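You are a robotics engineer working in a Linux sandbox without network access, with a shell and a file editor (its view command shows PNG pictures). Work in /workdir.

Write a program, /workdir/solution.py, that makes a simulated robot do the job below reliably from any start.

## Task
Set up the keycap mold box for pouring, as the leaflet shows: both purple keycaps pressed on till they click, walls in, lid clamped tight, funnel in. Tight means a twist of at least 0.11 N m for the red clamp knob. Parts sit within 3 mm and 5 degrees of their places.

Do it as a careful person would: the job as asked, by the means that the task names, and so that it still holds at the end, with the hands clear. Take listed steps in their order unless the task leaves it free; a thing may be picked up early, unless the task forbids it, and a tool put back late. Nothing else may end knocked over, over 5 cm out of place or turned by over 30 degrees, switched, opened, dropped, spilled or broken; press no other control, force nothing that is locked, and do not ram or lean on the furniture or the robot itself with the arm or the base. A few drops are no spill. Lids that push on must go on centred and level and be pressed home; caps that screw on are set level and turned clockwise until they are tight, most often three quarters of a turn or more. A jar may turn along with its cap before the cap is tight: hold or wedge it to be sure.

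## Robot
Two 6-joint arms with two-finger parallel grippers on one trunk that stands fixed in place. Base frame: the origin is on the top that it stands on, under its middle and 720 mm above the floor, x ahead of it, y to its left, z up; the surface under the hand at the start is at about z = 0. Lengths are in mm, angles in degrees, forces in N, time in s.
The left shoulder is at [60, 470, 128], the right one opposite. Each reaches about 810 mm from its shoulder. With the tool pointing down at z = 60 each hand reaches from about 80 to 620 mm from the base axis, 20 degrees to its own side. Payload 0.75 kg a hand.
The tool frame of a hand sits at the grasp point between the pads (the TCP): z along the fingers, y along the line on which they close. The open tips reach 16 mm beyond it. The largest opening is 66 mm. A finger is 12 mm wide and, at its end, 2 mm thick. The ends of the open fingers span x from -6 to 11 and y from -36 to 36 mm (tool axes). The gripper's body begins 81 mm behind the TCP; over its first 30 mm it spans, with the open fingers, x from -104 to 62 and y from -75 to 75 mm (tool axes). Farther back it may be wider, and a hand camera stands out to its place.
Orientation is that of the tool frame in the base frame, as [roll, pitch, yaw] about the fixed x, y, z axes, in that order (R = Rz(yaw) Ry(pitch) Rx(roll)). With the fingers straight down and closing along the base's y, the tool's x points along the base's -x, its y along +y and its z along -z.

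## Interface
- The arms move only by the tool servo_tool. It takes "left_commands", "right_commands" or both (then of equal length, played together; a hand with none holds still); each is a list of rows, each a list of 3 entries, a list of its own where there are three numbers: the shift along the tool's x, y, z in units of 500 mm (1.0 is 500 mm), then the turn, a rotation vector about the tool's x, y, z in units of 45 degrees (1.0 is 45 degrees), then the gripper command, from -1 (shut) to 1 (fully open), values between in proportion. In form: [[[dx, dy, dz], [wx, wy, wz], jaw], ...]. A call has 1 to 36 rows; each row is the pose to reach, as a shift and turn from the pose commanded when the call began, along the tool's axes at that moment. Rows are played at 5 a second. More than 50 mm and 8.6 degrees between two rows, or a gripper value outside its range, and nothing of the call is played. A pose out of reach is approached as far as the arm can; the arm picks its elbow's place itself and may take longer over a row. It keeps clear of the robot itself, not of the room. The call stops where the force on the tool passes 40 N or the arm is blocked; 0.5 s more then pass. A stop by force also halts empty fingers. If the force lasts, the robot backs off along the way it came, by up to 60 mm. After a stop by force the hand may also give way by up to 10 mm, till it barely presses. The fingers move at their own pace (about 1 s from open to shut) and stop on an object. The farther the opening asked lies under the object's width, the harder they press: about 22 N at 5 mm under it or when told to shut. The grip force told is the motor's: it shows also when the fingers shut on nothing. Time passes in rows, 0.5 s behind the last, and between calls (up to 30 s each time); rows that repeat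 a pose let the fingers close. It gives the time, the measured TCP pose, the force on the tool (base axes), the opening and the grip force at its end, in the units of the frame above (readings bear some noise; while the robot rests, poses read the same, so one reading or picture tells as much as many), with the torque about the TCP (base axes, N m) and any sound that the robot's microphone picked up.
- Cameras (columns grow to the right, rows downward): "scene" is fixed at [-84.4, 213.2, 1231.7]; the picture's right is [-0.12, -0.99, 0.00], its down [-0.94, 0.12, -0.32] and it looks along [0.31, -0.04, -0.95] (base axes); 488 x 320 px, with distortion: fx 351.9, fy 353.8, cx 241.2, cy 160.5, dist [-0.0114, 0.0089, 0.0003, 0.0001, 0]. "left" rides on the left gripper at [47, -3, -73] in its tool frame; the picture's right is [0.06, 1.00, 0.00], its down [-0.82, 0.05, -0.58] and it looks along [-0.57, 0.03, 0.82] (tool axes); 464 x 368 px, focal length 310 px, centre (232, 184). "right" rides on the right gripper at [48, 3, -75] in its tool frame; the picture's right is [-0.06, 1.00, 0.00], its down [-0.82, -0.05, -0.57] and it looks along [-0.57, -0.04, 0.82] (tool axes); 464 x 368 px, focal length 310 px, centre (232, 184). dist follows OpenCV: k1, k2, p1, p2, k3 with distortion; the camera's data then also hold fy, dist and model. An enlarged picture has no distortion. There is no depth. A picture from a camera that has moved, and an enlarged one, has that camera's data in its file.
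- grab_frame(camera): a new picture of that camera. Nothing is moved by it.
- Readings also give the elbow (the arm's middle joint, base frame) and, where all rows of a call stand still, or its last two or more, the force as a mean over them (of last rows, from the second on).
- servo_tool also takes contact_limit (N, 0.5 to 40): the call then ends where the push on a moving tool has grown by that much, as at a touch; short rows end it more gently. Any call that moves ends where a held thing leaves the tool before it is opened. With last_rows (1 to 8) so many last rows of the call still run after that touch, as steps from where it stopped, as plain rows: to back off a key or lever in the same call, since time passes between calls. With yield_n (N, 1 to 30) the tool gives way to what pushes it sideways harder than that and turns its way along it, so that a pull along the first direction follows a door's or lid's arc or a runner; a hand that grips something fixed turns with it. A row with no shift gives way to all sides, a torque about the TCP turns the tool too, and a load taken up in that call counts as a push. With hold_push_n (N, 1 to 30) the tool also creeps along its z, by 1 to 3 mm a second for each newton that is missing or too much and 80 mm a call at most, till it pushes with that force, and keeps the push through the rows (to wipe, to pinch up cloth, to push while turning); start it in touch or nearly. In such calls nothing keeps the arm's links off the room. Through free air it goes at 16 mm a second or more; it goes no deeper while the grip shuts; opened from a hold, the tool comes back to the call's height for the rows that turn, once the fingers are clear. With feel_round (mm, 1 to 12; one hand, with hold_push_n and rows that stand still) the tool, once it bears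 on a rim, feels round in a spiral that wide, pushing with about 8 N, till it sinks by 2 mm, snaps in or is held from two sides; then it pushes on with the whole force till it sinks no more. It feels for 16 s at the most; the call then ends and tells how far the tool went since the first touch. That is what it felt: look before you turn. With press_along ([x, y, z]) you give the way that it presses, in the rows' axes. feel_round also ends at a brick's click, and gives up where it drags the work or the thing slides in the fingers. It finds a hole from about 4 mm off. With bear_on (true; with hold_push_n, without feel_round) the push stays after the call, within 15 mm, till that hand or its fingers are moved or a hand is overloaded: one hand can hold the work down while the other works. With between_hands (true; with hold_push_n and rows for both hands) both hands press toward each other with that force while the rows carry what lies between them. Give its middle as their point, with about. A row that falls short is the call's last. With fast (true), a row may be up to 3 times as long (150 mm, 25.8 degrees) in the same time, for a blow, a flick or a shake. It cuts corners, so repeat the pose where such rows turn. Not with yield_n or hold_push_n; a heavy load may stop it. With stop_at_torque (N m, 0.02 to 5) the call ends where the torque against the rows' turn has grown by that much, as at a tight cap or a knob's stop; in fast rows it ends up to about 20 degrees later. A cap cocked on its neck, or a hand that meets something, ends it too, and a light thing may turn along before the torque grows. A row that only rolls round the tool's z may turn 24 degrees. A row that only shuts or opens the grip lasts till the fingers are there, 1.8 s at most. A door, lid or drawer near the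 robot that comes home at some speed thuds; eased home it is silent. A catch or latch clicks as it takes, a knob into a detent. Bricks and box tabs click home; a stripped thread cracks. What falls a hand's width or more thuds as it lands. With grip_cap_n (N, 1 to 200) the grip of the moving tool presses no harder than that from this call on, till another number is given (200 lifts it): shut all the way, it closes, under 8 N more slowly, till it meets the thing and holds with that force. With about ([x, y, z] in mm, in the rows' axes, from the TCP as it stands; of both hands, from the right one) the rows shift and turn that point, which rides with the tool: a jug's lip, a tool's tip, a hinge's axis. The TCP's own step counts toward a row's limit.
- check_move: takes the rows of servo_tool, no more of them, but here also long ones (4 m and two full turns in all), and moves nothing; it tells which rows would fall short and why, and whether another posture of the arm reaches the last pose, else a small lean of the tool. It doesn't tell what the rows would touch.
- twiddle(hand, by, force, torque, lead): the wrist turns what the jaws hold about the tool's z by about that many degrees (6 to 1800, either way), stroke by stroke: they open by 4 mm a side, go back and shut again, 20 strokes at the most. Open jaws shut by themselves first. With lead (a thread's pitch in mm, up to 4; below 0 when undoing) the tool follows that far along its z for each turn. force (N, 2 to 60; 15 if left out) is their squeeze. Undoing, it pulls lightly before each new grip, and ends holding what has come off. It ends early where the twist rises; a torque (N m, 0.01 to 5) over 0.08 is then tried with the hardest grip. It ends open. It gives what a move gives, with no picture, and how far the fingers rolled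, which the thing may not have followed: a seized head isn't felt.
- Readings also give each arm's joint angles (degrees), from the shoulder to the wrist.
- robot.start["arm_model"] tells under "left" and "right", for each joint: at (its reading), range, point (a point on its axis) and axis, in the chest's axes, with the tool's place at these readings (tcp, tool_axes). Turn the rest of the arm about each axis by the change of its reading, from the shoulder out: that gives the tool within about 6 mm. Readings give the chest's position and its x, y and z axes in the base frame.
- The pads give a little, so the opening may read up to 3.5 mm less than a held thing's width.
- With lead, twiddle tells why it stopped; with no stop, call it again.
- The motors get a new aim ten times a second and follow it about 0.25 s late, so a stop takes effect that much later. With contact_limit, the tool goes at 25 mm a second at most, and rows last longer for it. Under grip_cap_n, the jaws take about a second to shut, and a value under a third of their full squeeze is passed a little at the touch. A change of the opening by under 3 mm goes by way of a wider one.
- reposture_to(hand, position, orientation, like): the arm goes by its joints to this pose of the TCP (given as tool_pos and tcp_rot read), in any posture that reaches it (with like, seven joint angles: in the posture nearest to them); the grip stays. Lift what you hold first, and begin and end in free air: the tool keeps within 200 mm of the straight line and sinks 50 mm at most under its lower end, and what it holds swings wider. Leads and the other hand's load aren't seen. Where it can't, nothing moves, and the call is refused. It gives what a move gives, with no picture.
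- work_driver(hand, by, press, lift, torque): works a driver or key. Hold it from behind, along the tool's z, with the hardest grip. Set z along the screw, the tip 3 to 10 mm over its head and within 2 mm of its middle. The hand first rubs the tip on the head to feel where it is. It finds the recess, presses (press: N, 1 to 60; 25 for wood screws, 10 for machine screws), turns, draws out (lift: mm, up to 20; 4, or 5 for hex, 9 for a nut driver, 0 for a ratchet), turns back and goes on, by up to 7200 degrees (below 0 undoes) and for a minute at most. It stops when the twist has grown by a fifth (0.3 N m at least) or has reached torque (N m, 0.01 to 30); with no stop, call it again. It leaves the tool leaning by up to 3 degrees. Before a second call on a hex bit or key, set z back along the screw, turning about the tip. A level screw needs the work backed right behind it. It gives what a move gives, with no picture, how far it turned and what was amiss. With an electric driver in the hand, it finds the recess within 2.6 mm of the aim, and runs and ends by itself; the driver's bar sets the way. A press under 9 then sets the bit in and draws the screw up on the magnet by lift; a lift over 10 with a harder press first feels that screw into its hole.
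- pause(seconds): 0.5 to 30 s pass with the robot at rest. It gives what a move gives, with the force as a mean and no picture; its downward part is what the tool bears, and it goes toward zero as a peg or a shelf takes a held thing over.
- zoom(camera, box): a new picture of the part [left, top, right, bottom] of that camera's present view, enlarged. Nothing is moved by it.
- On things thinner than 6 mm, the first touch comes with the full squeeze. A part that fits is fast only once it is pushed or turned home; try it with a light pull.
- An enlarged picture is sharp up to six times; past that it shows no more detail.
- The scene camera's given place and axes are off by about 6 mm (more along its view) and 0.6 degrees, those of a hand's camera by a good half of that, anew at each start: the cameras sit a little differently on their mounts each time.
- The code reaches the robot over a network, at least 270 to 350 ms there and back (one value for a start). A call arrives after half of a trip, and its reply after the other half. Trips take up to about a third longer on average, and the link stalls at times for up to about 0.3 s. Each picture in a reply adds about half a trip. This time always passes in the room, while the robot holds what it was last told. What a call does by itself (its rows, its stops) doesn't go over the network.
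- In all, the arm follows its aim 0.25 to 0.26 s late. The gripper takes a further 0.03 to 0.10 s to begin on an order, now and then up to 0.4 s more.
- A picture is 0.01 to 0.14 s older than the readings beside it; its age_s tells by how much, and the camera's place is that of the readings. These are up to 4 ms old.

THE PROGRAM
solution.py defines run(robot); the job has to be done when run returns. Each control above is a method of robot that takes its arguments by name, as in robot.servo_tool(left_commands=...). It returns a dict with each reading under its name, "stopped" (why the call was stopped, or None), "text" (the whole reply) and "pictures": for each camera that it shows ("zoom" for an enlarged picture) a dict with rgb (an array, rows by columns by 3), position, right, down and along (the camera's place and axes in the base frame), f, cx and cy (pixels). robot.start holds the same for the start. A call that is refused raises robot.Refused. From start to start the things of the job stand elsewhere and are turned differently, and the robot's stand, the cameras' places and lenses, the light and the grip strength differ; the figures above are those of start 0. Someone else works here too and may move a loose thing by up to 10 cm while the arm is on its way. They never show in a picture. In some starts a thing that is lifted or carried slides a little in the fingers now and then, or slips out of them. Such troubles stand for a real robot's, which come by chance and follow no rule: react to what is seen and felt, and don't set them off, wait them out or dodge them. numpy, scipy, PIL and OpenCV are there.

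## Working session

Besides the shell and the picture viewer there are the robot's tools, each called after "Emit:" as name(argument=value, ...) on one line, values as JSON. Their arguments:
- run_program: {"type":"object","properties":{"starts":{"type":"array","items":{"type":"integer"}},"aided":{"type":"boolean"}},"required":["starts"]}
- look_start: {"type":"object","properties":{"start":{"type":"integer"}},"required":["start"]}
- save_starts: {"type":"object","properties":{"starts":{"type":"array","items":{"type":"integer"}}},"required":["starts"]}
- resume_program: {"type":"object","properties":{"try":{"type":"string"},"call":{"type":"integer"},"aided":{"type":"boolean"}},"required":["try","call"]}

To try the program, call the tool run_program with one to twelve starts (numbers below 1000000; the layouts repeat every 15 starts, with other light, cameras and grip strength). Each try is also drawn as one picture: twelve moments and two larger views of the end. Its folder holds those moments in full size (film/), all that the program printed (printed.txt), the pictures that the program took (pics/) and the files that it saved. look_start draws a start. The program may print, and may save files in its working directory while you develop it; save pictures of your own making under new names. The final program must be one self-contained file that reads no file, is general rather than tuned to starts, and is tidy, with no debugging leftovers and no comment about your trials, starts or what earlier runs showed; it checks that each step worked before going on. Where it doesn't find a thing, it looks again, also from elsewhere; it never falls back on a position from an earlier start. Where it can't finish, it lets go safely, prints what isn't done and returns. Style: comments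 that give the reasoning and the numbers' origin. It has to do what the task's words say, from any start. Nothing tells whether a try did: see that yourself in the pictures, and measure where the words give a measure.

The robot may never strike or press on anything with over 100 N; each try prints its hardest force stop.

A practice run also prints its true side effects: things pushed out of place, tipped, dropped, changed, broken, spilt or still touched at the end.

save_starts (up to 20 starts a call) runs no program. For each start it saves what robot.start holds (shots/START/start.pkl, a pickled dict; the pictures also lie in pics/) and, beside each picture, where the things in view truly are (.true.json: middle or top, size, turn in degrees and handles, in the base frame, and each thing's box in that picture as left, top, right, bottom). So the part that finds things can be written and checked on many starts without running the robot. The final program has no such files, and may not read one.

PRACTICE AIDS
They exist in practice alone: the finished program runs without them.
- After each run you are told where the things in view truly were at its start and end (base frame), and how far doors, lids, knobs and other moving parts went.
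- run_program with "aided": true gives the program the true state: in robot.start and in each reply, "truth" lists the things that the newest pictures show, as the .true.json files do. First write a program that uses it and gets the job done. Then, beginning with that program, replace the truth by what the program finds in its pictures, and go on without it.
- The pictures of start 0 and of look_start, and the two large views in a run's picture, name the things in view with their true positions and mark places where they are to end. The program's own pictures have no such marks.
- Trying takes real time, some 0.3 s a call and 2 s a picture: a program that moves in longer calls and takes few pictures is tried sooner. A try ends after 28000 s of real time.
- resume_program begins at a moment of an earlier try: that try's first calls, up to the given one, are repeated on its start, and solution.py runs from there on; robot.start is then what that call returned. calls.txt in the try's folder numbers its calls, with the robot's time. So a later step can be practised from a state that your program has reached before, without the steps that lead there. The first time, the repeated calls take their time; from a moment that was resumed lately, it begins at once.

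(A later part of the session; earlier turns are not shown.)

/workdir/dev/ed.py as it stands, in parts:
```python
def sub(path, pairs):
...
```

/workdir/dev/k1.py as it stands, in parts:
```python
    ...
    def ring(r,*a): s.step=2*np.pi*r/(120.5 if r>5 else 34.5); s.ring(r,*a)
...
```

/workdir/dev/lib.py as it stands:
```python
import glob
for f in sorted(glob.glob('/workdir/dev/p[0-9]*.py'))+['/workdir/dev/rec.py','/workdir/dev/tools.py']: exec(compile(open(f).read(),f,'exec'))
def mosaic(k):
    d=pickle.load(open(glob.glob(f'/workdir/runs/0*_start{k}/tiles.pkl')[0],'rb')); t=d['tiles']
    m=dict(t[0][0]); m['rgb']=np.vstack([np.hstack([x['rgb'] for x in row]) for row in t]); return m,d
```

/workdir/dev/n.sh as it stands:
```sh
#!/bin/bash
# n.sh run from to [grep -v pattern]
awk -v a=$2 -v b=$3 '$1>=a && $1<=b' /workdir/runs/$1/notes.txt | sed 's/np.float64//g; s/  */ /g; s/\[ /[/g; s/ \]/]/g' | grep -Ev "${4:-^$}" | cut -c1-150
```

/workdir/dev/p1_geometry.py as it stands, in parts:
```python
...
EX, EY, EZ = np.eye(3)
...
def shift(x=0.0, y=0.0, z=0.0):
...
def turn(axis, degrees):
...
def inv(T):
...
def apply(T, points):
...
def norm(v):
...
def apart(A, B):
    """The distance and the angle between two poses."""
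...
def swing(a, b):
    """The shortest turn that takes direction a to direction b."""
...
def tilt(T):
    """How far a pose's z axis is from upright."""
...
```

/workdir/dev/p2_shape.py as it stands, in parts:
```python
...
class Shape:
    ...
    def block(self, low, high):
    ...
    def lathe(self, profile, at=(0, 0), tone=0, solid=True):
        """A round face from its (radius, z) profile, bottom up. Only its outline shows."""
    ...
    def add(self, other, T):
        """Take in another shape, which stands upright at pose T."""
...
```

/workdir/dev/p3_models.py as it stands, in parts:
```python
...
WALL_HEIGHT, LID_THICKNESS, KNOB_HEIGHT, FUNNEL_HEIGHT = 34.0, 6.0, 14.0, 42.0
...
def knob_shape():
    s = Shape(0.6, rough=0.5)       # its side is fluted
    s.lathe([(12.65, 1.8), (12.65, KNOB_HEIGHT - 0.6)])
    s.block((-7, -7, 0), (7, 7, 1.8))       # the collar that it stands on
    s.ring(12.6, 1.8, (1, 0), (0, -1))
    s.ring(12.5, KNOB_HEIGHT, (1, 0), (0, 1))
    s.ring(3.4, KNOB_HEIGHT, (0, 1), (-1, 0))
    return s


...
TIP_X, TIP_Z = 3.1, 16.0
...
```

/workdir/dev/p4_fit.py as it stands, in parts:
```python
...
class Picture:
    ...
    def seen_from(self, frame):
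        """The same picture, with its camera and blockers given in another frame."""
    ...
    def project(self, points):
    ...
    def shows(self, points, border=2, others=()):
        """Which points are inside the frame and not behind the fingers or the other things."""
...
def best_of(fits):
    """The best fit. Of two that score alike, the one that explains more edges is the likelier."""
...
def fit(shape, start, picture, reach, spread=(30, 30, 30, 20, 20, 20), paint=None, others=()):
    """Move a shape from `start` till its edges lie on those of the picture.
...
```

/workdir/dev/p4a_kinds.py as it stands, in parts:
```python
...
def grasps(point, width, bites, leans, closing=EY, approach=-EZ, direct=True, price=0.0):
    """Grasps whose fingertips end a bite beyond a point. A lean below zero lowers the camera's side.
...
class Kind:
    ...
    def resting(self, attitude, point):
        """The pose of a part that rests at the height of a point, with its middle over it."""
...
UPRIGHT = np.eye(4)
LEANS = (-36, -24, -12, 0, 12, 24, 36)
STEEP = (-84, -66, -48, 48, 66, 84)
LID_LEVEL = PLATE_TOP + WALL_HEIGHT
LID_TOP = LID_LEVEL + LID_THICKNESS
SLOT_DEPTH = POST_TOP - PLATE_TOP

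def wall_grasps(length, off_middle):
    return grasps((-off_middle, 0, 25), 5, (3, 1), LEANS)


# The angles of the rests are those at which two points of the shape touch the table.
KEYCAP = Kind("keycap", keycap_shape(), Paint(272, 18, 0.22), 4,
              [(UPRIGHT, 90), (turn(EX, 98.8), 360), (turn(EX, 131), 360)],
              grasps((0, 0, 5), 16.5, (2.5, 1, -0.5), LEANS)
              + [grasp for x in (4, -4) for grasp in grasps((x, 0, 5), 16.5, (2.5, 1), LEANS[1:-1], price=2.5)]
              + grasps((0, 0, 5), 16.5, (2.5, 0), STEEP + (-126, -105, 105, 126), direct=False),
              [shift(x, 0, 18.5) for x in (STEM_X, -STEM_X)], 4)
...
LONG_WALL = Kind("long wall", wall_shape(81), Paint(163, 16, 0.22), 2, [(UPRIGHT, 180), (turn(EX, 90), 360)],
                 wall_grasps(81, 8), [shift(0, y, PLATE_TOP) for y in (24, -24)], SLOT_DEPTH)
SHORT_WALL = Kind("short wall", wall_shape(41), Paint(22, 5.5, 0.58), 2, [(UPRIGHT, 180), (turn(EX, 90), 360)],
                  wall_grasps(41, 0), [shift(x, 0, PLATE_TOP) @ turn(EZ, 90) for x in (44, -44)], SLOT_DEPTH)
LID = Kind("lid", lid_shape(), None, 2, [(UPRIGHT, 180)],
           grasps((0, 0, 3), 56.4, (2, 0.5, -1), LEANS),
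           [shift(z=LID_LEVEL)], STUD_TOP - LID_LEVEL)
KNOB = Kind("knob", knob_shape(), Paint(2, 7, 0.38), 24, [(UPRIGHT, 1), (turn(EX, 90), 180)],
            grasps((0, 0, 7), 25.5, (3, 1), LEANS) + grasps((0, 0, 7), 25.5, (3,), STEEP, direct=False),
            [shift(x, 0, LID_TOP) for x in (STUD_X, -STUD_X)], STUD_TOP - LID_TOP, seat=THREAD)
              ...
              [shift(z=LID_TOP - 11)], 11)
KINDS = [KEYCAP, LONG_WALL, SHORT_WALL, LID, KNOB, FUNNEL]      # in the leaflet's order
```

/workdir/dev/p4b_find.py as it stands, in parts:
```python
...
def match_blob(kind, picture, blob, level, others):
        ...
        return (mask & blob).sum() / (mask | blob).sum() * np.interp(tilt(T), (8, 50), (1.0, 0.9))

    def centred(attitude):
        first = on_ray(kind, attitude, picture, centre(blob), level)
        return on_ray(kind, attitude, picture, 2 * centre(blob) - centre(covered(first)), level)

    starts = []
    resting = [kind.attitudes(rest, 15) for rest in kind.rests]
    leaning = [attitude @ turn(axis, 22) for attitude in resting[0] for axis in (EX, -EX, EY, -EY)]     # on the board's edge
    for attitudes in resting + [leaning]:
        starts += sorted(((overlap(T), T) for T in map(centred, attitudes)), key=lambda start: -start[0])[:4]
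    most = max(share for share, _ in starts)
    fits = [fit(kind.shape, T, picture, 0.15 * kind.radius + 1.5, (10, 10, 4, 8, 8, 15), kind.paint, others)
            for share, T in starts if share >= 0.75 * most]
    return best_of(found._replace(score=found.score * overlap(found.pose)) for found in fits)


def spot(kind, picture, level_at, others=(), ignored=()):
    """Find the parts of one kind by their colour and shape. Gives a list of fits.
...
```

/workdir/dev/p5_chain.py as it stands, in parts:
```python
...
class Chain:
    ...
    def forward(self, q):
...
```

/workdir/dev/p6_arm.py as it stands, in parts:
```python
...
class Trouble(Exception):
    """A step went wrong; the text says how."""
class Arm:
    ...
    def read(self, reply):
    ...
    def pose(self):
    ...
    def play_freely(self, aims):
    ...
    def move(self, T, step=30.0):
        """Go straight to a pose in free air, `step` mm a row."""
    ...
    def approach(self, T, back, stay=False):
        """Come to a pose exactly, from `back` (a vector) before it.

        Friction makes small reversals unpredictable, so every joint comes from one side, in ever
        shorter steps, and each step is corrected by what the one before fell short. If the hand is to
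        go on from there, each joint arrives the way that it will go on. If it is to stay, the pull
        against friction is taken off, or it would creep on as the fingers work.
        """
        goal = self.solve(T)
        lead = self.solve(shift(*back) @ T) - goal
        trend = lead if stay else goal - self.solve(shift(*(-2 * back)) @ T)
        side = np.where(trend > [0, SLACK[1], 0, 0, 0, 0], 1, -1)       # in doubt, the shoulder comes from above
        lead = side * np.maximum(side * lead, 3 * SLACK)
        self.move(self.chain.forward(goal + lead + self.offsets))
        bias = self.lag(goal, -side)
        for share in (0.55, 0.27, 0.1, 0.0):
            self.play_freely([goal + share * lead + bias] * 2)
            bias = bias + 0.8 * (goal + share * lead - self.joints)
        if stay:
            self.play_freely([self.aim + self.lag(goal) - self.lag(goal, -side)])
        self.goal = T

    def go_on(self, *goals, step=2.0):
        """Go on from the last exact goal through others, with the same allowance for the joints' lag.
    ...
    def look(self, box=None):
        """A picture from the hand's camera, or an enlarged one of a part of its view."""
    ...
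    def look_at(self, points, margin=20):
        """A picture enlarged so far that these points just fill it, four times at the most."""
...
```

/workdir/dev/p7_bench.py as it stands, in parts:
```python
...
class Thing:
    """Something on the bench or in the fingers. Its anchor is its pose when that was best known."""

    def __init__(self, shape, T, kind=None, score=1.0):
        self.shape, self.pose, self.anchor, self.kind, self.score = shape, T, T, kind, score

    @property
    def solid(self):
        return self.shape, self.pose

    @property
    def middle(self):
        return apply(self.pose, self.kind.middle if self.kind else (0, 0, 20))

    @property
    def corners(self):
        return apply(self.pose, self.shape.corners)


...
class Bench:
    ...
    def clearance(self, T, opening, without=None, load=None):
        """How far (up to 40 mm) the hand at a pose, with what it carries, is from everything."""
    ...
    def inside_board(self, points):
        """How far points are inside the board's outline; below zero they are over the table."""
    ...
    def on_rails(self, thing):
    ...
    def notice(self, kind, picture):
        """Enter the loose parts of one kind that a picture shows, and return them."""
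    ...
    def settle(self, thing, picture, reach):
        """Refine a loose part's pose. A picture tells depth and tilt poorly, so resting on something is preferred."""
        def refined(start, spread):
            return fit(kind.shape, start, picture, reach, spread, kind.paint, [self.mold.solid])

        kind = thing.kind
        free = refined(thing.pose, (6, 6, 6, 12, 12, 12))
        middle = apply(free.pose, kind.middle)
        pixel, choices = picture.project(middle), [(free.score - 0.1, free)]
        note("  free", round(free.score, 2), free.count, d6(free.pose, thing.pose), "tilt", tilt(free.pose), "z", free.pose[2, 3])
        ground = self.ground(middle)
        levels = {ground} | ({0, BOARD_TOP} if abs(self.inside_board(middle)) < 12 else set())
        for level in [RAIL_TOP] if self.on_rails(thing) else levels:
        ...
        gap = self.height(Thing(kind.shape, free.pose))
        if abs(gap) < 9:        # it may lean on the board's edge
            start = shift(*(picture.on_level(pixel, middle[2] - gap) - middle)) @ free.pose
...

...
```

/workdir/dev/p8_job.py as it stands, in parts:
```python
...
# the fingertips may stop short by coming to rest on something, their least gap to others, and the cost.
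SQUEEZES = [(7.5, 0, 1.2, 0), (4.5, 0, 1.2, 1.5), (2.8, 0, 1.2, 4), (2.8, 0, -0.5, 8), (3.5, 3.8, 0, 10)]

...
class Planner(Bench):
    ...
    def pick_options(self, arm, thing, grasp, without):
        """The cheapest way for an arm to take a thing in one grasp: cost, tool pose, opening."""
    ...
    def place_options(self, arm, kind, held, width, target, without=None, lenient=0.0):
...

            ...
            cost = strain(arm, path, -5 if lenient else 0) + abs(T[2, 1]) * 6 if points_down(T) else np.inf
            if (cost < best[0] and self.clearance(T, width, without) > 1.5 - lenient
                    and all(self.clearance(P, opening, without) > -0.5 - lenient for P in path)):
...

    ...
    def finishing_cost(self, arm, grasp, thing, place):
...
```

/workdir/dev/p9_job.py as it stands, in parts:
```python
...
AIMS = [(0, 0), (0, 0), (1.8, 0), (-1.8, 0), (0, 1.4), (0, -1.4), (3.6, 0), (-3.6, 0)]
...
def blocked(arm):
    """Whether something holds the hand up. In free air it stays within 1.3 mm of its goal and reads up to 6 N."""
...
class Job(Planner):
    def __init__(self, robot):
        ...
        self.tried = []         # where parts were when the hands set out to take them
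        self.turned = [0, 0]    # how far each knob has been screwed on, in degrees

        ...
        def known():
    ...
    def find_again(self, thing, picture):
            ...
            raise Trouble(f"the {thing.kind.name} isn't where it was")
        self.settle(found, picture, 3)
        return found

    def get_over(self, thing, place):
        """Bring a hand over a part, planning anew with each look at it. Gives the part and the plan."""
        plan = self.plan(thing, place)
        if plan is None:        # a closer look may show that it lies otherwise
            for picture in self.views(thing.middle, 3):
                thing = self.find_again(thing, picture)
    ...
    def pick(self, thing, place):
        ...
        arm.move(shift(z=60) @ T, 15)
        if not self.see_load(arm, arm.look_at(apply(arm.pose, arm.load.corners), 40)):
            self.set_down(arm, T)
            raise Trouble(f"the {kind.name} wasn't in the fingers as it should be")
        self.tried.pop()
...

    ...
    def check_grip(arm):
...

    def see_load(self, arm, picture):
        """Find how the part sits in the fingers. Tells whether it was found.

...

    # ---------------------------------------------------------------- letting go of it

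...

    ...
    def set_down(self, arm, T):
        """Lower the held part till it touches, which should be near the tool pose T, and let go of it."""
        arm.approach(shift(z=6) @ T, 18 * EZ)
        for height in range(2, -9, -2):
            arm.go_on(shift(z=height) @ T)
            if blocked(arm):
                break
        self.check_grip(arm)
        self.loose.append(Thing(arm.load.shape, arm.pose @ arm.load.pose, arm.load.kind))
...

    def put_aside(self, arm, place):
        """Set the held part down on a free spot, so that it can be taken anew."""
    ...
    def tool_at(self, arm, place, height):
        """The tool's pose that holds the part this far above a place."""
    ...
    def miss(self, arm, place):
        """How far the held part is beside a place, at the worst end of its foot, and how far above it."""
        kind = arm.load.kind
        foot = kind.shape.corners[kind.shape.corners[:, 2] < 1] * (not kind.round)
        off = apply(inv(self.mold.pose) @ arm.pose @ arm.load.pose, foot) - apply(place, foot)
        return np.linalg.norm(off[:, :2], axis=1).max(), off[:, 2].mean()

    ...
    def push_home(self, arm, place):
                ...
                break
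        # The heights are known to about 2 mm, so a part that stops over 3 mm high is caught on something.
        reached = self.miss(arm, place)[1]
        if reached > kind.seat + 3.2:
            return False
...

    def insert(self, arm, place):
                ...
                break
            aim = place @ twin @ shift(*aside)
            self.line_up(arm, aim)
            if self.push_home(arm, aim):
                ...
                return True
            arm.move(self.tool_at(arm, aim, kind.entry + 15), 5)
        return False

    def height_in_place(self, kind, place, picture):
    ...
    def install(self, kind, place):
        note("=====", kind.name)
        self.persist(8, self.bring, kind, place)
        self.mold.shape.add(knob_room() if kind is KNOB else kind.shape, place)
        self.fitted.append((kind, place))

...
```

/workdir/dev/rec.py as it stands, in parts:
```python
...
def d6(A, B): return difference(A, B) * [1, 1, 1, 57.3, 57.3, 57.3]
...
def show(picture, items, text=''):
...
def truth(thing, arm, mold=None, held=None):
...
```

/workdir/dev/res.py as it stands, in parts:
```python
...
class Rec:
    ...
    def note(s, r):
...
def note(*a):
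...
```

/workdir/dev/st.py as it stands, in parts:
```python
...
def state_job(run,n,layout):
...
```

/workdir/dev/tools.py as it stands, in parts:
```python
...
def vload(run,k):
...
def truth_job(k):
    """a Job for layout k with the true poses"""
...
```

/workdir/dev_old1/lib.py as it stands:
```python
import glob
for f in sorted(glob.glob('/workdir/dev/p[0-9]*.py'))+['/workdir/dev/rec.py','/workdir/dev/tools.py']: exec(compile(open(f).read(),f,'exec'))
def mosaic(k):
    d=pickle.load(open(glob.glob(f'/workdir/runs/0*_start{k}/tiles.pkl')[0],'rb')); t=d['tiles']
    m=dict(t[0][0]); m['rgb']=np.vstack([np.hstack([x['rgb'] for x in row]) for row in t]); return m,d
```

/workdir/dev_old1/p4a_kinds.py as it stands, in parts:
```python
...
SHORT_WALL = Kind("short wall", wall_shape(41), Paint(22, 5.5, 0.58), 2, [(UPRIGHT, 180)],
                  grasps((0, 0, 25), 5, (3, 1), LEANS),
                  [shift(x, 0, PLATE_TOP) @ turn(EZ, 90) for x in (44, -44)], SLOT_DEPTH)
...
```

```bash
cd /workdir/dev && mkdir -p bak && cp p*.py bak/ && cat > e1.py <<'E'
from ed import sub
sub('p3_models.py', [('''    s.lathe([(12.65, 1.8), (12.65, KNOB_HEIGHT - 0.6)])
    s.block((-7, -7, 0), (7, 7, 1.8))       # the collar that it stands on
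    s.ring(12.6, 1.8, (1, 0), (0, -1))
    s.ring(12.5, KNOB_HEIGHT, (1, 0), (0, 1))
    s.ring(3.4, KNOB_HEIGHT, (0, 1), (-1, 0))
''', '''    for radius, low, high in ((9.1, 0, 3.55), (12.55, 3.55, 13.8)):     # its collar and its body
        s.lathe([(radius, low), (radius, high)])
        s.ring(radius, low, (1, 0), (0, -1))
    s.ring(12.3, 13.8, (1, 0), (0, 1))
    s.ring(3.3, 13.8, (0, 1), (-1, 0))
    s.ring(3.3, 0, (0, -1), (-1, 0))
''')])
sub('p4a_kinds.py', [('''def wall_grasps(length, off_middle):
    return grasps((-off_middle, 0, 25), 5, (3, 1), LEANS)


# The angles of the rests are those at which two points of the shape touch the table.
''', '''# The angles of the rests are those at which two points of the shape touch the table. Parts may slide
# in the fingers, so each is gripped as far down as the things round it allow.
'''),
('''grasps((0, 0, 5), 16.5, (2.5, 1, -0.5), LEANS)
''', '''grasps((0, 0, 5), 16.5, (4.3, 2.5, 1), LEANS)
'''),
('''grasps((x, 0, 5), 16.5, (2.5, 1), LEANS[1:-1], price=2.5)]''', '''grasps((x, 0, 5), 16.5, (4.3, 2.5, 1), LEANS[1:-1], price=2.5)]'''),
('''grasps((0, 0, 5), 16.5, (2.5, 0), STEEP + (-126, -105, 105, 126), direct=False)''', '''grasps((0, 0, 5), 16.5, (2.5, 0), STEEP + OVERHEAD, direct=False)'''),
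('''STEEP = (-84, -66, -48, 48, 66, 84)
''', '''STEEP = (-84, -66, -48, 48, 66, 84)
OVERHEAD = (-126, -105, 105, 126)
'''),
('wall_grasps(81, 8)', 'grasps((-8, 0, 25), 5, (9, 6, 3), LEANS)'),
('wall_grasps(41, 0)', 'grasps((0, 0, 25), 5, (3, 1), LEANS)'),
('(2, 0.5, -1), LEANS)', '(7, 4.5, 2), LEANS)'),
('[(UPRIGHT, 1), (turn(EX, 90), 180)],', '[(UPRIGHT, 1), (turn(EX, 90), 360), (turn(EX, 180), 1)],'),
('grasps((0, 0, 7), 25.5, (3,), STEEP, direct=False)', 'grasps((0, 0, 8), 25.5, (3,), STEEP + OVERHEAD, direct=False)'),
('grasps((0, 0, 7), 25.5, (3, 1), LEANS)', 'grasps((0, 0, 7), 25.5, (4, 2), LEANS)'),
('''KINDS = [''', '''WALLS = (LONG_WALL, SHORT_WALL)
KINDS = ['''),
])
sub('p4b_find.py', [('''    leaning = [attitude @ turn(axis, 22) for attitude in resting[0] for axis in (EX, -EX, EY, -EY)]     # on the board's edge
''', '''    # On the board's edge a small part leans by 20 to 30 degrees.
    leaning = [attitude @ turn(apply(turn(EZ, way), EX), 24) for attitude in resting[0] for way in range(0, 360, 45)]
''')])
sub('p8_job.py', [('SQUEEZES = [(7.5, 0, 1.2, 0), (4.5, 0, 1.2, 1.5), (2.8, 0, 1.2, 4), (2.8, 0, -0.5, 8), (3.5, 3.8, 0, 10)]',
 'SQUEEZES = [(7.5, 1, 1.2, 0), (4.5, 1, 1.2, 1.5), (2.8, 1, 1.2, 4), (2.8, 0, -0.5, 8), (3.5, 3.8, 0, 10)]')])
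sub('p7_bench.py', [('''        pixel, choices = picture.project(middle), [(free.score - 0.1, free)]
''', '''        # The lid on its rails and a wall that stands on the board can only be level.
        level_only = self.on_rails(thing) or (kind in WALLS and tilt(free.pose) < 20 and self.inside_board(thing.corners).min() > 0)
        pixel, choices = picture.project(middle), [] if level_only else [(free.score - 0.1, free)]
'''), ("        if abs(gap) < 9:        # it may lean on the board's edge", "        if abs(gap) < 9 and not level_only:     # it may lean on the board's edge")])
sub('p6_arm.py', [('''            self.play_freely([goal + share * lead + bias] * 2)
''', '''            self.play_freely([goal + share * lead + bias] * 2)
            # In free air a step falls short by 5 mm at the most.
            note("   short", share, apart(self.pose, self.chain.forward(goal + share * lead + self.offsets))[0])
            if apart(self.pose, self.chain.forward(goal + share * lead + self.offsets))[0] > 10:
                raise Trouble(f"something is in the {self.side} hand's way")
''')])
E
python3 e1.py; sed -n 44,97p p1_geometry.py; cat ed.py
```

```text
def nudge(T, step):
    """T shifted by step[:3] and turned about its own origin by step[3:] (outer axes, radians)."""
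    return pose(cv2.Rodrigues(np.array(step[3:], float))[0] @ T[:3, :3], T[:3, 3] + step[:3])


def difference(A, B):
    """The step with nudge(B, step) == A."""
    return np.r_[A[:3, 3] - B[:3, 3], rotvec(A[:3, :3] @ B[:3, :3].T)]


def apart(A, B):
    """The distance and the angle between two poses."""
    d = difference(A, B)
    return norm(d[:3]), np.degrees(norm(d[3:]))


def angle(a, b):
    return float(np.degrees(np.arccos(np.clip(unit(a) @ unit(b), -1, 1))))


def heading(v):
    return float(np.degrees(np.arctan2(v[1], v[0])))


def wrap(degrees, period=360.0):
    return (degrees + period / 2) % period - period / 2


def swing(a, b):
    """The shortest turn that takes direction a to direction b."""
    axis = np.cross(unit(a), unit(b))
    if norm(axis) < 1e-9:
        axis = np.cross(a, EX if abs(unit(a)[0]) < 0.9 else EY)
    return turn(axis, angle(a, b))


def line(A, B, length=30.0, degrees=5.0):
    """Poses from just after A up to B, on a straight line and no farther apart than asked."""
    distance, turned = apart(A, B)
    count = int(max(1, np.ceil(distance / length), np.ceil(turned / degrees)))
    step = difference(B, A)
    return [nudge(A, step * k / count) for k in range(1, count + 1)]


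def flat(T):
    """A pose laid flat on the table: only its x, y and heading are kept."""
    return shift(*T[:2, 3]) @ turn(EZ, heading(T[:3, 0]))


def tilt(T):
    """How far a pose's z axis is from upright."""
    return angle(T[:3, 2], EZ)
def sub(path, pairs):
    path = '/workdir/dev/' + path
    s = open(path).read()
    for a, b in pairs:
        assert s.count(a) == 1, (path, s.count(a), a[:70])
        s = s.replace(a, b)
    open(path, 'w').write(s)
```

```bash
cd /workdir/dev; cat mock.py; cat t2.py; cat st.py
```

```text
"""Offline smoke test: python3 mock.py LAYOUT [drop=kindname:rest]. Crude kinematics and pictures, no physics."""
import sys,os
exec(open('/workdir/dev/lib.py').read())
COL={'keycap':(110,60,160),'long wall':(40,160,130),'short wall':(235,110,25),'lid':(240,240,240),'knob':(190,40,40),'funnel':(220,170,30)}
def render(cam,f,cx,cy,w,h,items):
    P=Picture(dict(rgb=np.zeros((h,w,3),np.uint8),f=f,cx=cx,cy=cy),cam)
    rays=P.ray(np.dstack(np.meshgrid(np.arange(w),np.arange(h)))).astype(np.float32)
    depth=np.full((h,w),1e9,np.float32); im=np.full((h,w,3),190,np.float32); L=unit([.45,.25,.85])
    for shape,T,col in items:
        eye=apply(inv(T),P.eye)
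        for j,(pl,hull) in enumerate(zip(shape.solids,shape.hulls)):
            px=P.project(apply(T,hull)); lo=np.clip(px.min(0)-1,0,(w,h)).astype(int); hi=np.clip(px.max(0)+2,0,(w,h)).astype(int)
            if (hi<=lo).any(): continue
            c=np.s_[lo[1]:hi[1],lo[0]:hi[0]]; rate=rays[c]@(pl[:,:3]@T[:3,:3].T).T.astype(np.float32); room=(pl[:,3]+(.2 if shape is LID.shape else .9 if len(pl)==6 and j==0 and len(shape.solids)>15 else 0)-pl[:,:3]@eye).astype(np.float32)
            t=room/np.where(abs(rate)<1e-9,1e-9,rate); en=np.where(rate<0,t,-1e9); k=en.argmax(2); en=en.max(2); m=(en>0)&(en<np.where(rate>=0,t,1e9).min(2))&(en<depth[c])
            depth[c][m]=en[m]; im[c][m]=np.array(col(j) if callable(col) else col)*(0.65+0.35*(pl[:,:3]@T[:3,:3].T@L)[k[m]])[:,None]
        for pl,rr in [(shape.outline(eye)[0],0)]:
            if shape is LEAF or shape in (LID.shape,KNOB.shape,FUNNEL.shape):
                q=apply(T,pl); px=np.round(P.project(q)).astype(int); ok=np.all((px>=0)&(px<(w,h)),1); px,q=px[ok],q[ok]
                ok=np.linalg.norm(q-P.eye,axis=1)<depth[px[:,1],px[:,0]]+3
                for p in px[ok]: im[max(p[1]-1,0):p[1]+1,max(p[0]-1,0):p[0]+1]*=0.75
    return dict(rgb=np.clip(im,0,255).astype(np.uint8),f=f,cx=cx,cy=cy,position=cam[:3,3],right=cam[:3,0],down=cam[:3,1],along=cam[:3,2])
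class Mock:
    class Refused(Exception): pass
    def __init__(s,k,drop=None):
        global LEAF
        s.W=W=truth_job(k); LEAF=W.leaflet.shape; s.start=dict(W.robot.start); s.A={a.side:a for a in W.arms}; s.drop=drop; s.turned=0; s.n=0
        for a in W.arms: a.find_mount(Picture(s.start['pictures'][a.side])); a.cmd=a.chain.forward(a.aim); a.held=None; a.opening=66.
        s.S=s.start['pictures']['scene']
    def items(s):
        W=s.W; it=[(W.board.shape,W.board.pose,(200,170,130)),(LEAF,W.leaflet.pose,(250,250,250)),(W.mold.shape,W.mold.pose,lambda j:(110,115,125) if j==0 else (200,200,200) if j in(1,11) else (25,25,25))]
        return it+[(t.shape,t.pose,COL[t.kind.name]) for t in W.loose]+[(hand_shape(round(a.opening)),a.pose,(30,30,30)) for a in W.arms]
    def shot(s,camera,box=None):
        d=s.start['pictures'][camera]; h,w=d['rgb'].shape[:2]; f,cx,cy=d['f'],d['cx'],d['cy']
        if box is not None: z=w/(box[2]-box[0]); f,cx,cy=f*z,(cx-box[0])*z,(cy-box[1])*z
        a=s.A.get(camera); out=render(given_camera(d) if a is None else a.pose@a.mount,f,cx,cy,w,h,s.items())
        if a: G=a.pose@a.given_mount; out.update(position=G[:3,3],right=G[:3,0],down=G[:3,1],along=G[:3,2])
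        return out
    def grab_frame(s,camera): return dict(pictures={camera:s.shot(camera)})
    def zoom(s,camera,box): return dict(pictures={'zoom':s.shot(camera,box)})
    def servo_tool(s,left_commands=None,right_commands=None,**o):
        a=s.A['left' if left_commands else 'right']; rows=left_commands or right_commands; assert 1<=len(rows)<=36; C0=a.cmd; prev=np.eye(4); text=''; stop=None; W=s.W
        for d,w,j in rows:
            D=pose(Rotation.from_rotvec(np.radians(np.array(w)*45)).as_matrix(),np.array(d)*500); dd,da=apart(D,prev); pure=dd<1e-6 and abs(w[0])+abs(w[1])<1e-9
            assert dd<=50 and da<=(24 if pure else 8.6) and -1<=j<=1,(dd,da); prev=D; a.cmd=C0@D; q=a.chain.inverse(a.cmd); q5=a.joints[5]
            a.joints=np.clip(a.joints,q-a.lag(q,1),q-a.lag(q,-1)); want=33*(j+1)
            if a.held:
                t,H,wd=a.held; t.pose=a.pose@H; rel=apply(inv(W.mold.pose),t.middle); low=W.height(t)
                for pl in t.kind.places:
                    if norm((rel-apply(pl,t.kind.middle))[:2])<4:
                        low=(rel-apply(pl,t.kind.middle))[2]-max(t.kind.seat-getattr(t,'turned',0)/360,0)
                        if t.kind is KEYCAP and low<-3 and not hasattr(t,'c'): t.c=1; text='snap'
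                        if t.kind is KNOB and pure and want<wd:
                            t.turned=getattr(t,'turned',0)+q5-a.joints[5]
                            if t.turned>2160: a.joints[5]+=t.turned-2160; t.turned=2160; stop='torque' if o else None
                a.force=3+2*max(a.pose[2,3]-low-a.chain.forward(q-a.lag(q))[2,3]-1,0)*(low<0)
                if low<0: a.joints=a.chain.inverse(shift(z=-low)@a.pose); t.pose=a.pose@H
                if getattr(t,'turned',0)>0: t.pose=W.mold.pose@min(t.kind.places,key=lambda pl:norm(pl[:3,3]-rel))@shift(z=max(THREAD-t.turned/360,0))
                if want>wd: a.held=None
                elif s.drop and s.drop[0] in t.kind.name and t.middle[2]>100:
                    spot=W.stations(t)[0].middle; t.pose=t.kind.resting(turn(EZ,40)@t.kind.rests[int(s.drop[1])].attitude,np.r_[spot[:2],7*(W.inside_board(spot)>0)]); s.drop=None; a.held=None; stop='the held thing left the tool'
            elif want<a.opening:
                for t in sorted(W.loose,key=lambda t:-t.kind.radius):
                    c=apply(inv(a.pose),t.corners); wd=np.ptp(c[:,1])+1
                    if norm(t.middle-apply(a.pose,(3,0,13)))<min(t.kind.radius,25) and abs(c[:,1].mean())<5 and want<wd<a.opening+2: a.held=t,shift(y=-(c[:,1].max()+c[:,1].min())/2)@inv(a.pose)@t.pose,wd
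            a.opening=a.held[2]-1.3 if a.held else want
            if stop: a.cmd=a.chain.forward(a.joints+a.lag(a.joints)); break
        r=dict(stopped=stop,text=text,heard=text or None)
        for b in W.arms: r.update({b.side+'_tool_pos':b.pose[:3,3],b.side+'_tcp_rot':Rotation.from_matrix(b.pose[:3,:3]).as_euler('xyz',degrees=True),b.side+'_gripper_width':b.opening,b.side+'_grip_force':30,b.side+'_wrist_force':[0,0,getattr(b,'force',0) if b.held else 0],b.side+'_torque':[0,0,.3*bool(b.held and getattr(b.held[0],'turned',0)>=2160)]})
        return r
M=Mock(int(sys.argv[1]),sys.argv[2].split(':') if len(sys.argv)>2 else None)
d=f'/tmp/mock{sys.argv[1]}'; os.system(f'rm -rf {d}; mkdir {d}'); os.chdir(d)
import runpy; t0=time.time(); runpy.run_path('/workdir/solution.py')['run'](M); print('\ntime',round(time.time()-t0))
for t in M.W.loose: print(t.kind.name,apply(inv(M.W.mold.pose),t.middle).round(1),end=' ')
exec(open('/workdir/dev/lib.py').read())
for k in map(int,sys.argv[1:]):
    J=truth_job(k); out=[]
    if J.board is None or J.mold is None or J.leaflet is None: print(k,'missing'); continue
    for kind in KINDS:
        for place in kind.places:
            c=[t for t in J.loose if t.kind is kind]
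            if c:
                t0=time.time(); p=J.plan(c[0],place); J.loose.remove(c[0])
                out.append(f"{kind.name[:5]}:"+(f"{p.arm.side[0]}{p.cost:.1f}/{180-tilt(p.pick):.0f}/{p.opening-p.grasp.width:.0f}" if p else 'NONE')+(f"({time.time()-t0:.0f}s)" if time.time()-t0>1.5 else ''))
            else: out.append('?')
            if kind is KNOB: out.append(str([(r[-1]-r[0] if r else 0) for r in (J.roll_range(a,J.over_knob(int(place[0,3]<0))) for a in J.arms)]))
            J.mold.shape.add(knob_room() if kind is KNOB else kind.shape,place)
    print(k,*out,flush=True)
exec(open('/workdir/dev/lib.py').read())
def state_job(run,n,layout):
    S=pickle.load(open(f'/workdir/shots/{layout}/start.pkl','rb'))
    class R: start=S
    J=Job(R); d=pickle.load(open(glob.glob(f'/workdir/runs/{run}/state{n}.pkl')[0],'rb'))
    K={k.name:k for k in KINDS}
    for a,s in zip(J.arms,d['arms']): a.offsets,a.mount,a.joints=s['offsets'],s['mount'],s['joints']
    J.leaflet=Thing(leaflet_shape(),d['leaflet']); J.board=Thing(board_shape(),d['board']); J.mold=Thing(base_shape(),d['mold'])
    J.loose=[Thing(K[n].shape,T,K[n],s) for n,T,s in d['loose']]
    for n,p in d['fitted']: J.mold.shape.add(K[n].shape,p); J.fitted.append((K[n],p))
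    return J
```

```bash
cd /workdir/dev && cat > e2.py <<'E'
from ed import sub
s=open('p9_job.py').read()
a=s.index('    def see_load'); b=s.index('    # ---------------------------------------------------------------- letting go')
s=s[:a]+'''    def see_load(self, arm, picture, doubt=0.2):
        """Find how far the part has slid in the fingers. Tells whether it is seen there.

        It slides straight down, or up when it is pressed. A picture tells depth and turns poorly, so the
        rest of its pose counts as known to `doubt` mm and degrees.
        """
        def slid(by):
            return fit(load.shape, shift(z=by) @ held, view, 3, (doubt, doubt, 1, doubt, doubt, 2 * doubt), load.kind.paint)

        self.check_grip(arm)
        load, plumb = arm.load, swing(arm.pose[:3, 2], -EZ) @ arm.pose
        view, held = picture.seen_from(plumb), inv(plumb) @ arm.pose @ load.pose
        best = slid(0)
        note("  in hand", round(best.score, 2), best.count, d6(best.pose, held), "opening", arm.opening)
        if best.score < 0.9:
            moved = best_of(map(slid, (-3, 2.5, 5, 8, 11)))
            note("  slid?", round(moved.score, 2), moved.count, d6(moved.pose, held))
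            if moved.score > max(best.score + 0.06, 0.5):
                best = moved
        show(picture, [(load.shape, plumb @ best.pose)], f"held {best.score:.2f}")
        truth(load, arm, self.mold, inv(arm.pose) @ plumb @ best.pose)
        if best.score > 0.45:
            load.pose = inv(arm.pose) @ plumb @ best.pose
        return best.score > 0.45

'''+s[b:]
open('p9_job.py','w').write(s)
sub('p9_job.py', [
('''        if not self.see_load(arm, arm.look_at(apply(arm.pose, arm.load.corners), 40)):
            self.set_down(arm, T)
''','''        if not self.see_load(arm, arm.look_at(apply(arm.pose, arm.load.corners), 40), 0.5):
            self.put_aside(arm, place)
'''),
('''        arm.approach(shift(z=6) @ T, 18 * EZ)
        for height in range(2, -9, -2):
            arm.go_on(shift(z=height) @ T)
            if blocked(arm):
                break
''','''        arm.approach(shift(z=12) @ T, 18 * EZ)
        for height in range(6, -9, -2):
            arm.go_on(shift(z=height) @ T)
            # A part that has turned in the fingers touches early, and is pressed level.
            if blocked(arm) and (height < 0 or arm.push > 14):
                break
'''),
('''        kind = arm.load.kind
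        for aside in AIMS:
            twin''','''        kind = arm.load.kind
        # A long part that catches at one end turns in the fingers, which a picture hardly shows.
        for _ in range(1 if kind in WALLS else 2 if kind is LID else 4):
            twin'''),
('''            aim = place @ twin @ shift(*aside)
''','''            aim = place @ twin @ shift(*AIMS[self.misses % len(AIMS)])
'''),
('''            arm.move(self.tool_at(arm, aim, kind.entry + 15), 5)
        return False
''','''            self.misses += 1
            arm.move(self.tool_at(arm, aim, kind.entry + 15), 5)
            if not self.see_load(arm, arm.look(), 0.7):
                break
        return False
'''),
('''        self.turned = [0, 0] ''','''        self.misses = 0         # how often the part in work has missed its place
        self.turned = [0, 0] '''),
('''        note("=====", kind.name)
''','''        note("=====", kind.name)
        self.misses = 0
'''),
('''        # The heights are known to about 2 mm, so a part that stops over 3 mm high is caught on something.
''','''        # The heights are known to about 1.5 mm, so a part that stops 2.6 mm high is caught on something.
'''),
('kind.seat + 3.2','kind.seat + 2.6'),
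('''        self.settle(found, picture, 3)
        return found
''','''        self.settle(found, picture, 3)
        if norm(found.middle - thing.middle) < 20:      # the earlier view, from another side, may have told more
            self.settle(thing, picture, 3)
            note("  earlier", thing.score, tilt(thing.pose), "new", found.score, tilt(found.pose))
            if thing.score > found.score + 0.03:
                found.pose, found.score = thing.pose, thing.score
        return found
'''),
])
sub('p7_bench.py',[('"""Something on the bench or in the fingers. Its anchor is its pose when that was best known."""','"""Something on the bench or in the fingers. Its anchor is its pose when its height and tilt were best known."""')])
E
python3 e2.py && ./build.sh rec.py; cat > t25.py <<'E'
exec(open('/workdir/dev/lib.py').read())
exec(open('/workdir/dev/st.py').read().split('\n',1)[1])
ims=[]
for run,lay,st,ks in (('020_start0',0,1,(131,132,133,134,135,136,137,138,139,142,144,146,148)),('020_start5',5,1,(97,98,99,127,128,129,130,131,132,133,134))):
    J=state_job(run,3,lay)
    for k in ks:
        p,d=vload(run,k)
        if 'knob' not in d['text'] and 'close' not in d['text'] and 'lost' not in d['text']: continue
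        p.arm=J.arms[0] if d['tool'] is not None else None; J.loose=[]; t0=time.time()
        seen=J.notice(KNOB,p); out=[]
        for t in seen:
            a=(round(t.score,2),round(tilt(t.pose))); J.settle(t,p,3); out.append((a,round(t.score,2),round(tilt(t.pose)),t.middle.round(0).tolist()))
        print(run,k,d['text'][:20],out,round(time.time()-t0,1))
E
OMP_NUM_THREADS=1 python3 t25.py; cd ..; dev/n.sh 020_start0 505 660 "free|level|leaning|down|in hand|located|slid|stroke|gripped" | grep -E "TRUE \[|v1|TROUBLE" | cut -c1-90 | head -50
```

```text
020_start0 136 knob [np.float64(0.8 [((np.float64(0.87), 28), 0.98, 28, [148.0, 223.0, 12.0])] 0.8
020_start0 137 knob [np.float64(0.8 [((np.float64(0.9), 29), 1.0, 29, [148.0, 224.0, 12.0])] 1.2
020_start0 138 close 0.82 [((np.float64(0.9), 29), 1.0, 29, [147.0, 224.0, 12.0])] 1.8
020_start0 142 close 0.94 [((np.float64(0.81), 178), 0.99, 180, [20.0, 370.0, 7.0])] 1.2
020_start0 144 close 0.96 [((np.float64(0.83), 179), 0.99, 180, [15.0, 372.0, 7.0])] 1.2
020_start0 146 close 0.85 [((np.float64(0.84), 179), 0.99, 180, [15.0, 373.0, 7.0])] 1.2
020_start0 148 close 0.89 [((np.float64(0.84), 179), 0.98, 180, [15.0, 373.0, 7.0])] 1.9
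020_start5 98 knob [np.float64(0.8 [((np.float64(0.84), 3), 0.98, 0, [252.0, 263.0, 14.0]), ((np.float64(0.78), 10), 0.91, 10, [402.0, 162.0, 8.0])] 1.6
020_start5 99 close 0.94 [((np.float64(0.92), 2), 0.99, 2, [252.0, 263.0, 16.0])] 1.6
020_start5 127 knob [np.float64(0.7 [((np.float64(0.77), 25), 0.89, 25, [136.0, -5.0, 10.0])] 0.9
020_start5 128 knob [np.float64(0.6 [((np.float64(0.84), 91), 0.98, 90, [136.0, -5.0, 12.0])] 1.7
020_start5 129 close 0.73 [((np.float64(0.86), 91), 1.0, 90, [136.0, -4.0, 12.0])] 1.9
020_start5 130 knob [np.float64(0.7 [((np.float64(0.86), 91), 1.0, 90, [136.0, -4.0, 12.0])] 1.9
020_start5 131 knob [np.float64(0.7 [((np.float64(0.87), 91), 0.99, 90, [136.0, -4.0, 12.0])] 1.8
020_start5 132 knob [np.float64(0.5 [((np.float64(0.72), 89), 0.95, 90, [138.0, -6.0, 12.0])] 1.0
020_start5 133 knob [np.float64(0.6 [((np.float64(0.83), 90), 0.97, 90, [138.0, -5.0, 12.0])] 1.6
020_start5 134 knob [] [] 0.0
506 v126 after
509 v127 knob [(0.91)]
513 v128 close 0.94
513 TRUE [357.0, 108.0, 14.0] -110.0 0 est-true [-3.12 -0.82 -0.37]
523 v129 held 0.94
525 v130 held 0.96
531 v132 held 0.96
542 v135 after
544 v136 knob [(0.85)]
545 v137 knob [(0.82)]
549 v138 close 0.82
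549 TRUE [150.0, 224.0, 10.0] 136.0 27 est-true [-1.85 0.59 3.37]
559 v139 held 0.64
560 TROUBLE the left arm was stopped on its way (stopped in row 1 (left hand): the held th
574 v140 where lost
576 v141 knob [(0.78)]
580 v142 close 0.94
580 TRUE [22.0, 371.0, 7.0] -17.0 180 est-true [-2.21 -0.94 -0.31]
587 TROUBLE the fingers didn't close on the knob as they should
592 v143 knob [(0.85)]
596 v144 close 0.96
596 TRUE [17.0, 373.0, 7.0] -19.0 180 est-true [-1.77 -0.61 -0.35]
603 TROUBLE the fingers didn't close on the knob as they should
608 v145 knob [(0.84)]
612 v146 close 0.85
612 TRUE [17.0, 373.0, 7.0] -19.0 180 est-true [-1.71 -0.3 -0.31]
619 TROUBLE the fingers didn't close on the knob as they should
624 v147 knob [(0.83)]
628 v148 close 0.89
628 TRUE [17.0, 373.0, 7.0] -19.0 180 est-true [-2.48 -1.21 -0.32]
638 v149 held 0.96
639 TROUBLE the left arm didn't get where it was sent
643 v150 held 0.87
649 v152 held 0.92
655 v154 held 0.87
```

```bash
cd /workdir/dev; export OMP_NUM_THREADS=1; (timeout 570 python3 t2.py 0 1 2 3 4 5 6 7 8 9 10 11 12 13 14 > /tmp/t2.txt 2>&1 &) ; (python3 mock.py 4 knob:2 > /tmp/m4.txt 2>&1 &); sleep 240; cat /tmp/t2.txt; cat /tmp/m4.txt; tail -3 /tmp/mock4/notes.txt
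```

```text
0 keyca:l0.4/0/15 keyca:l0.5/0/15 long :l0.8/0/15 long :l0.7/0/15 short:l1.8/0/15 short:l1.8/0/15 lid:r3.4/0/10 knob:l0.2/0/15 [320, 0] knob:l0.8/31/15(2s) [320, 320] funne:r0.2/0/15(2s)
1 keyca:l14.9/0/6(11s) keyca:l3.3/12/15(3s) long :l0.8/0/15 long :l0.8/0/15 short:l1.6/0/15 short:l1.6/0/15 lid:l4.2/12/10 knob:l0.2/0/15 [320, 0] knob:l0.2/0/15 [320, 0] funne:l0.2/0/15
2 keyca:l0.5/0/15 ? long :l0.8/0/15 long :l0.7/0/15 short:l1.6/0/15 short:l1.6/0/15 lid:l4.2/12/10 knob:l0.3/0/15 [320, 0] knob:l0.4/0/15 [320, 0] funne:l11.2/29/15(2s)
3 keyca:l0.9/0/15 keyca:l0.8/0/15 long :l1.0/0/15 long :l1.6/12/15 short:l2.1/0/15 short:l1.5/0/15 lid:r3.8/0/10 knob:r0.3/0/15(3s) [320, 320] knob:r1.0/12/15(5s) [320, 320] funne:r6.5/15/15(4s)
4 keyca:l0.7/0/15 keyca:l0.7/0/15 long :l0.9/0/15 long :l0.9/0/15 short:l1.7/0/15 short:l1.6/0/15 lid:l4.4/12/10 knob:l1.6/12/15 [320, 0] knob:l3.4/12/15(7s) [320, 0] funne:l0.2/0/15
5 keyca:l12.7/34/6(9s) keyca:l3.6/24/15(3s) long :l0.8/0/15 long :l0.8/0/15 short:l1.8/0/15 short:l1.7/0/15 lid:l4.2/12/10 knob:l0.5/0/15 [320, 0] knob:l0.6/12/15 [320, 0] funne:l0.3/0/15
6 keyca:l0.6/0/15 keyca:l2.4/12/15 long :l0.7/0/15 long :l0.8/0/15 short:l1.7/0/15 short:l1.6/0/15 lid:l3.3/0/10 knob:l0.3/0/15 [250, 0] knob:l1.6/12/15(4s) [320, 0] funne:l0.9/12/15
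7 keyca:l0.9/0/15 keyca:l0.8/0/15 long :l0.9/0/15 long :l0.8/0/15 short:l1.5/0/15 short:l1.4/0/15 lid:r4.6/12/10 knob:l0.2/0/15 [320, 0] knob:l0.1/0/15 [320, 320] funne:l4.1/39/15(2s)
8 keyca:l0.7/0/15 ? long :l0.9/0/15 long :l0.9/0/15 short:l1.6/0/15 short:l1.6/0/15 lid:l4.3/12/10 knob:l0.1/0/15 [320, 0] knob:r2.5/24/15(5s) [320, 0] funne:l0.2/0/15
9 keyca:l0.6/0/15 keyca:l2.8/12/15(2s) long :l0.9/0/15 long :l0.8/0/15 short:l1.8/0/15 short:l1.7/0/15 lid:l5.0/12/10 knob:l0.5/0/15 [320, 0] knob:l1.0/12/15 [320, 0] funne:l0.3/0/15
10 keyca:l0.7/0/15 keyca:l0.6/0/15 long :l1.0/0/15 long :l0.9/0/15 short:l1.6/0/15 short:l1.5/0/15 lid:r3.8/0/10 knob:r0.3/0/15 [320, 320] knob:r0.4/0/15(4s) [65, 65] funne:l0.2/0/15
11 keyca:l1.2/0/15 keyca:l0.6/0/15 long :l0.7/0/15 long :l0.7/0/15 short:l1.7/0/15 short:l1.6/0/15 lid:r22.2/0/10(18s) knob:l0.3/0/15 [320, 0] knob:l0.2/0/15 [240, 0] funne:l4.3/36/15
12 keyca:l0.6/0/15 keyca:r0.7/0/15 long :l0.9/0/15 long :l0.8/0/15 short:l1.6/0/15 short:l1.6/0/15 lid:r3.9/0/10 knob:l0.2/0/15 [320, 320] knob:r0.3/0/15 [200, 235] funne:r3.0/39/15(2s)
13 keyca:l1.1/0/15 keyca:l2.0/12/15 long :l0.7/0/15 long :l0.6/0/15 short:l1.7/0/15 short:l1.6/0/15 lid:l4.0/12/10 knob:l0.2/0/15 [320, 320] knob:l1.0/12/15 [320, 0] funne:l0.2/0/15
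14 keyca:l0.5/0/15 keyca:l2.9/29/15(2s) long :l0.9/0/15 long :l0.9/0/15 short:l1.7/0/15 short:l1.7/0/15 lid:l3.4/0/10 knob:l0.8/0/15 [320, 0] knob:l0.9/12/15 [320, 0] funne:l0.2/0/15
350   level 0.0 0.99 [  2.88  -0.03  -6.17  21.83 -12.34 124.25] z -0.02
350   leaning 0.7 [ 0.72 -1.81 -3.11 -5.79 -4.41  3.31] tilt 16.81
350   earlier 0.99 0.05 new 1.0 179.94
```

```bash
cd /workdir/dev; cat > t26.py <<'E'
exec(open('/workdir/dev/lib.py').read())
for k in (0,11):
    J=truth_job(k)
    for kind in KINDS[:3]:
        for place in kind.places: J.mold.shape.add(kind.shape,place)
    J.loose=[t for t in J.loose if t.kind not in KINDS[:3]]
    t=[t for t in J.loose if t.kind is LID][0]
    for arm in J.arms:
        for g in LID.grasps:
            a=J.pick_options(arm,t,g,t)[0]; b=J.finishing_cost(arm,g,t,LID.places[0])
            if a+b<99 or (k==11 and min(a,b)<99): print(k,arm.side,round(180-tilt(g.pose)),apply(g.pose,(TIP_X,0,TIP_Z))[2].round(1),round(g.cost,1),round(a,1),round(b,1))
E
OMP_NUM_THREADS=1 python3 t26.py | awk '$1==0 && $2=="right" && $3<13 || $1==11' | head -70 | column -c 200
```

```text
bash: column: command not found
```

```bash
cd /workdir/dev; OMP_NUM_THREADS=1 python3 t26.py | awk '$1==0 && $2=="right" && $3<13 || $1==11' | head -70 | paste - - - ; cat /tmp/m4.txt; grep -n "TROUBLE\|station\|pick" /tmp/mock4/notes.txt | tail -12 | cut -c1-130
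```

```text
0 right 12 1.0 3.7 0.3 0.1	0 right 0 1.0 3.0 0.3 0.1	0 right 12 1.0 3.7 0.2 0.5
11 left 12 1.0 3.7 inf 0.1	11 left 0 1.0 3.0 inf 0.1	11 left 12 1.0 3.7 inf 0.1
11 right 36 -2.7 3.7 0.9 inf	11 right 36 -0.6 5.2 0.9 inf	11 right 36 1.4 6.7 0.9 inf
11 right 24 -3.4 2.0 0.6 inf	11 right 24 -1.1 3.5 0.6 inf	11 right 24 1.2 5.0 0.6 inf
11 right 12 -3.8 0.7 0.5 inf	11 right 12 -1.4 2.2 0.5 inf	11 right 12 1.0 3.7 0.5 inf
11 right 0 -4.0 0.0 0.4 inf	11 right 0 -1.5 1.5 0.4 inf	11 right 0 1.0 3.0 0.4 inf
11 right 12 -3.8 0.7 0.3 inf	11 right 12 -1.4 2.2 0.3 inf	11 right 12 1.0 3.7 0.3 inf
11 right 24 -3.4 2.0 0.3 inf	11 right 24 -1.1 3.5 0.3 inf	11 right 24 1.2 5.0 0.3 inf
11 right 36 -2.7 3.7 0.6 inf	11 right 36 -0.6 5.2 0.6 inf	11 right 36 1.4 6.7 0.6 inf
52:54 pick keycap left 0.5 score 0.97 lean 0.03 tilt 0.03 height 0.56 [ 0.07  0.11  0.49 -0.02  0.03 -0.1 ]
93:85 pick keycap left 0.6 score 0.95 lean 0.04 tilt 0.04 height 0.22 [-0.01 -0.14  0.23  0.    0.04 -0.58]
131:116 pick long wall left 0.7 score 0.89 lean 0.02 tilt 0.02 height 0.35 [-0.08 -0.26  0.39 -0.02  0.05 -0.02]
182:158 pick long wall left 0.6 score 0.9 lean 0.03 tilt 0.03 height 0.39 [-0.01 -0.11  0.26 -0.07  0.01 -0.01]
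233:200 pick short wall left 1.2 score 0.83 lean 0.03 tilt 0.03 height 0.36 [ 0.02 -0.04  0.21  0.01  0.01  0.04]
282:242 pick short wall left 1.3 score 0.83 lean 0.03 tilt 0.03 height 0.43 [-0.06 -0.04  0.14 -0.    0.    0.03]
332:283 pick lid left 1.1 score 0.99 lean 11.78 tilt 0.22 height 8.02 [ 0.18 -0.69  0.75  0.27  0.02  0.04]
375:320 pick knob left 1.1 score 0.99 lean 11.93 tilt 0.07 height 0.08 [-0.38  0.05 -0.16 -0.72  1.35 -6.73]
385:331 TROUBLE the left arm was stopped on its way (the held thing left the tool)
```

```bash
cd /workdir/dev; python3 - <<'E'
from ed import sub
sub('p8_job.py',[('self.clearance(T, width, without) > 1.5 - lenient','self.clearance(T, width, without) > 1.2 - lenient')])
E
cat > t27.py <<'E'
exec(open('/workdir/dev/lib.py').read())
exec(open('/workdir/dev/st.py').read().split('\n',1)[1])
import re
J=truth_job(0); J.leaflet.pose=shift(2000,0,0); J.mold.pose=shift(2000,0,0)
for run in sorted(os.listdir('/workdir/runs')):
    if not run.startswith('018'): continue
    L=open(f'/workdir/runs/{run}/notes.txt').read().split('\n'); out=[]
    for i,l in enumerate(L):
        if ' pick knob' in l:
            k=int(re.findall(r' v(\d+) ',L[i-1])[0]); tr=L[i+1].split(']')[1].split()[1]
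            for kk in (k-1,k):
                p,d=vload(run,kk); T0=d['items'][0]; p.arm=J.arms[0]; J.loose=[]
                fs=spot(KNOB,p,lambda px:3.5)
                out.append(f"{tr}:"+','.join(f"{tilt(f.pose):.0f}({f.score:.2f})" for f in fs))
    print(run,*out,flush=True)
E
OMP_NUM_THREADS=1 python3 t27.py;  cat /tmp/m4.txt; grep -n "TROUBLE\|station\|pick" /tmp/mock4/notes.txt | tail -6 | cut -c1-130
```

```text
018_start1
018_start11 0:1(0.83) 0:2(0.94) 0:3(0.82) 0:2(0.95)
018_start12 0:9(0.91) 0:3(0.92) 0:2(0.91) 0:2(0.92)
018_start13 0:4(0.85) 0:1(0.93) 0:2(0.85) 0:2(0.94)
018_start14 0:4(0.86) 0:1(0.96) 0:5(0.82) 0:1(0.94)
018_start2 0:12(0.86) 0:2(0.97) 0:2(0.79),90(0.11) 0:1(0.92)
018_start4 0:4(0.85) 0:1(0.88) 0:4(0.84) 0:1(0.94)
018_start5
018_start6 0:7(0.88) 0:14(0.90) 0:4(0.84) 0:2(0.92)
018_start7 0:5(0.81),10(0.58),10(0.60),87(0.47) 0:1(0.95) 0:3(0.86) 0:2(0.94)
018_start8 0:13(0.87),20(0.64) 0:3(0.92) 0:13(0.89) 0:2(0.96)
018_start9 0:4(0.93) 0:6(0.93) 0:4(0.82) 0:3(0.96)
182:158 pick long wall left 0.6 score 0.9 lean 0.03 tilt 0.03 height 0.39 [-0.01 -0.11  0.26 -0.07  0.01 -0.01]
233:200 pick short wall left 1.2 score 0.83 lean 0.03 tilt 0.03 height 0.36 [ 0.02 -0.04  0.21  0.01  0.01  0.04]
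282:242 pick short wall left 1.3 score 0.83 lean 0.03 tilt 0.03 height 0.43 [-0.06 -0.04  0.14 -0.    0.    0.03]
332:283 pick lid left 1.1 score 0.99 lean 11.78 tilt 0.22 height 8.02 [ 0.18 -0.69  0.75  0.27  0.02  0.04]
375:320 pick knob left 1.1 score 0.99 lean 11.93 tilt 0.07 height 0.08 [-0.38  0.05 -0.16 -0.72  1.35 -6.73]
385:331 TROUBLE the left arm was stopped on its way (the held thing left the tool)
```

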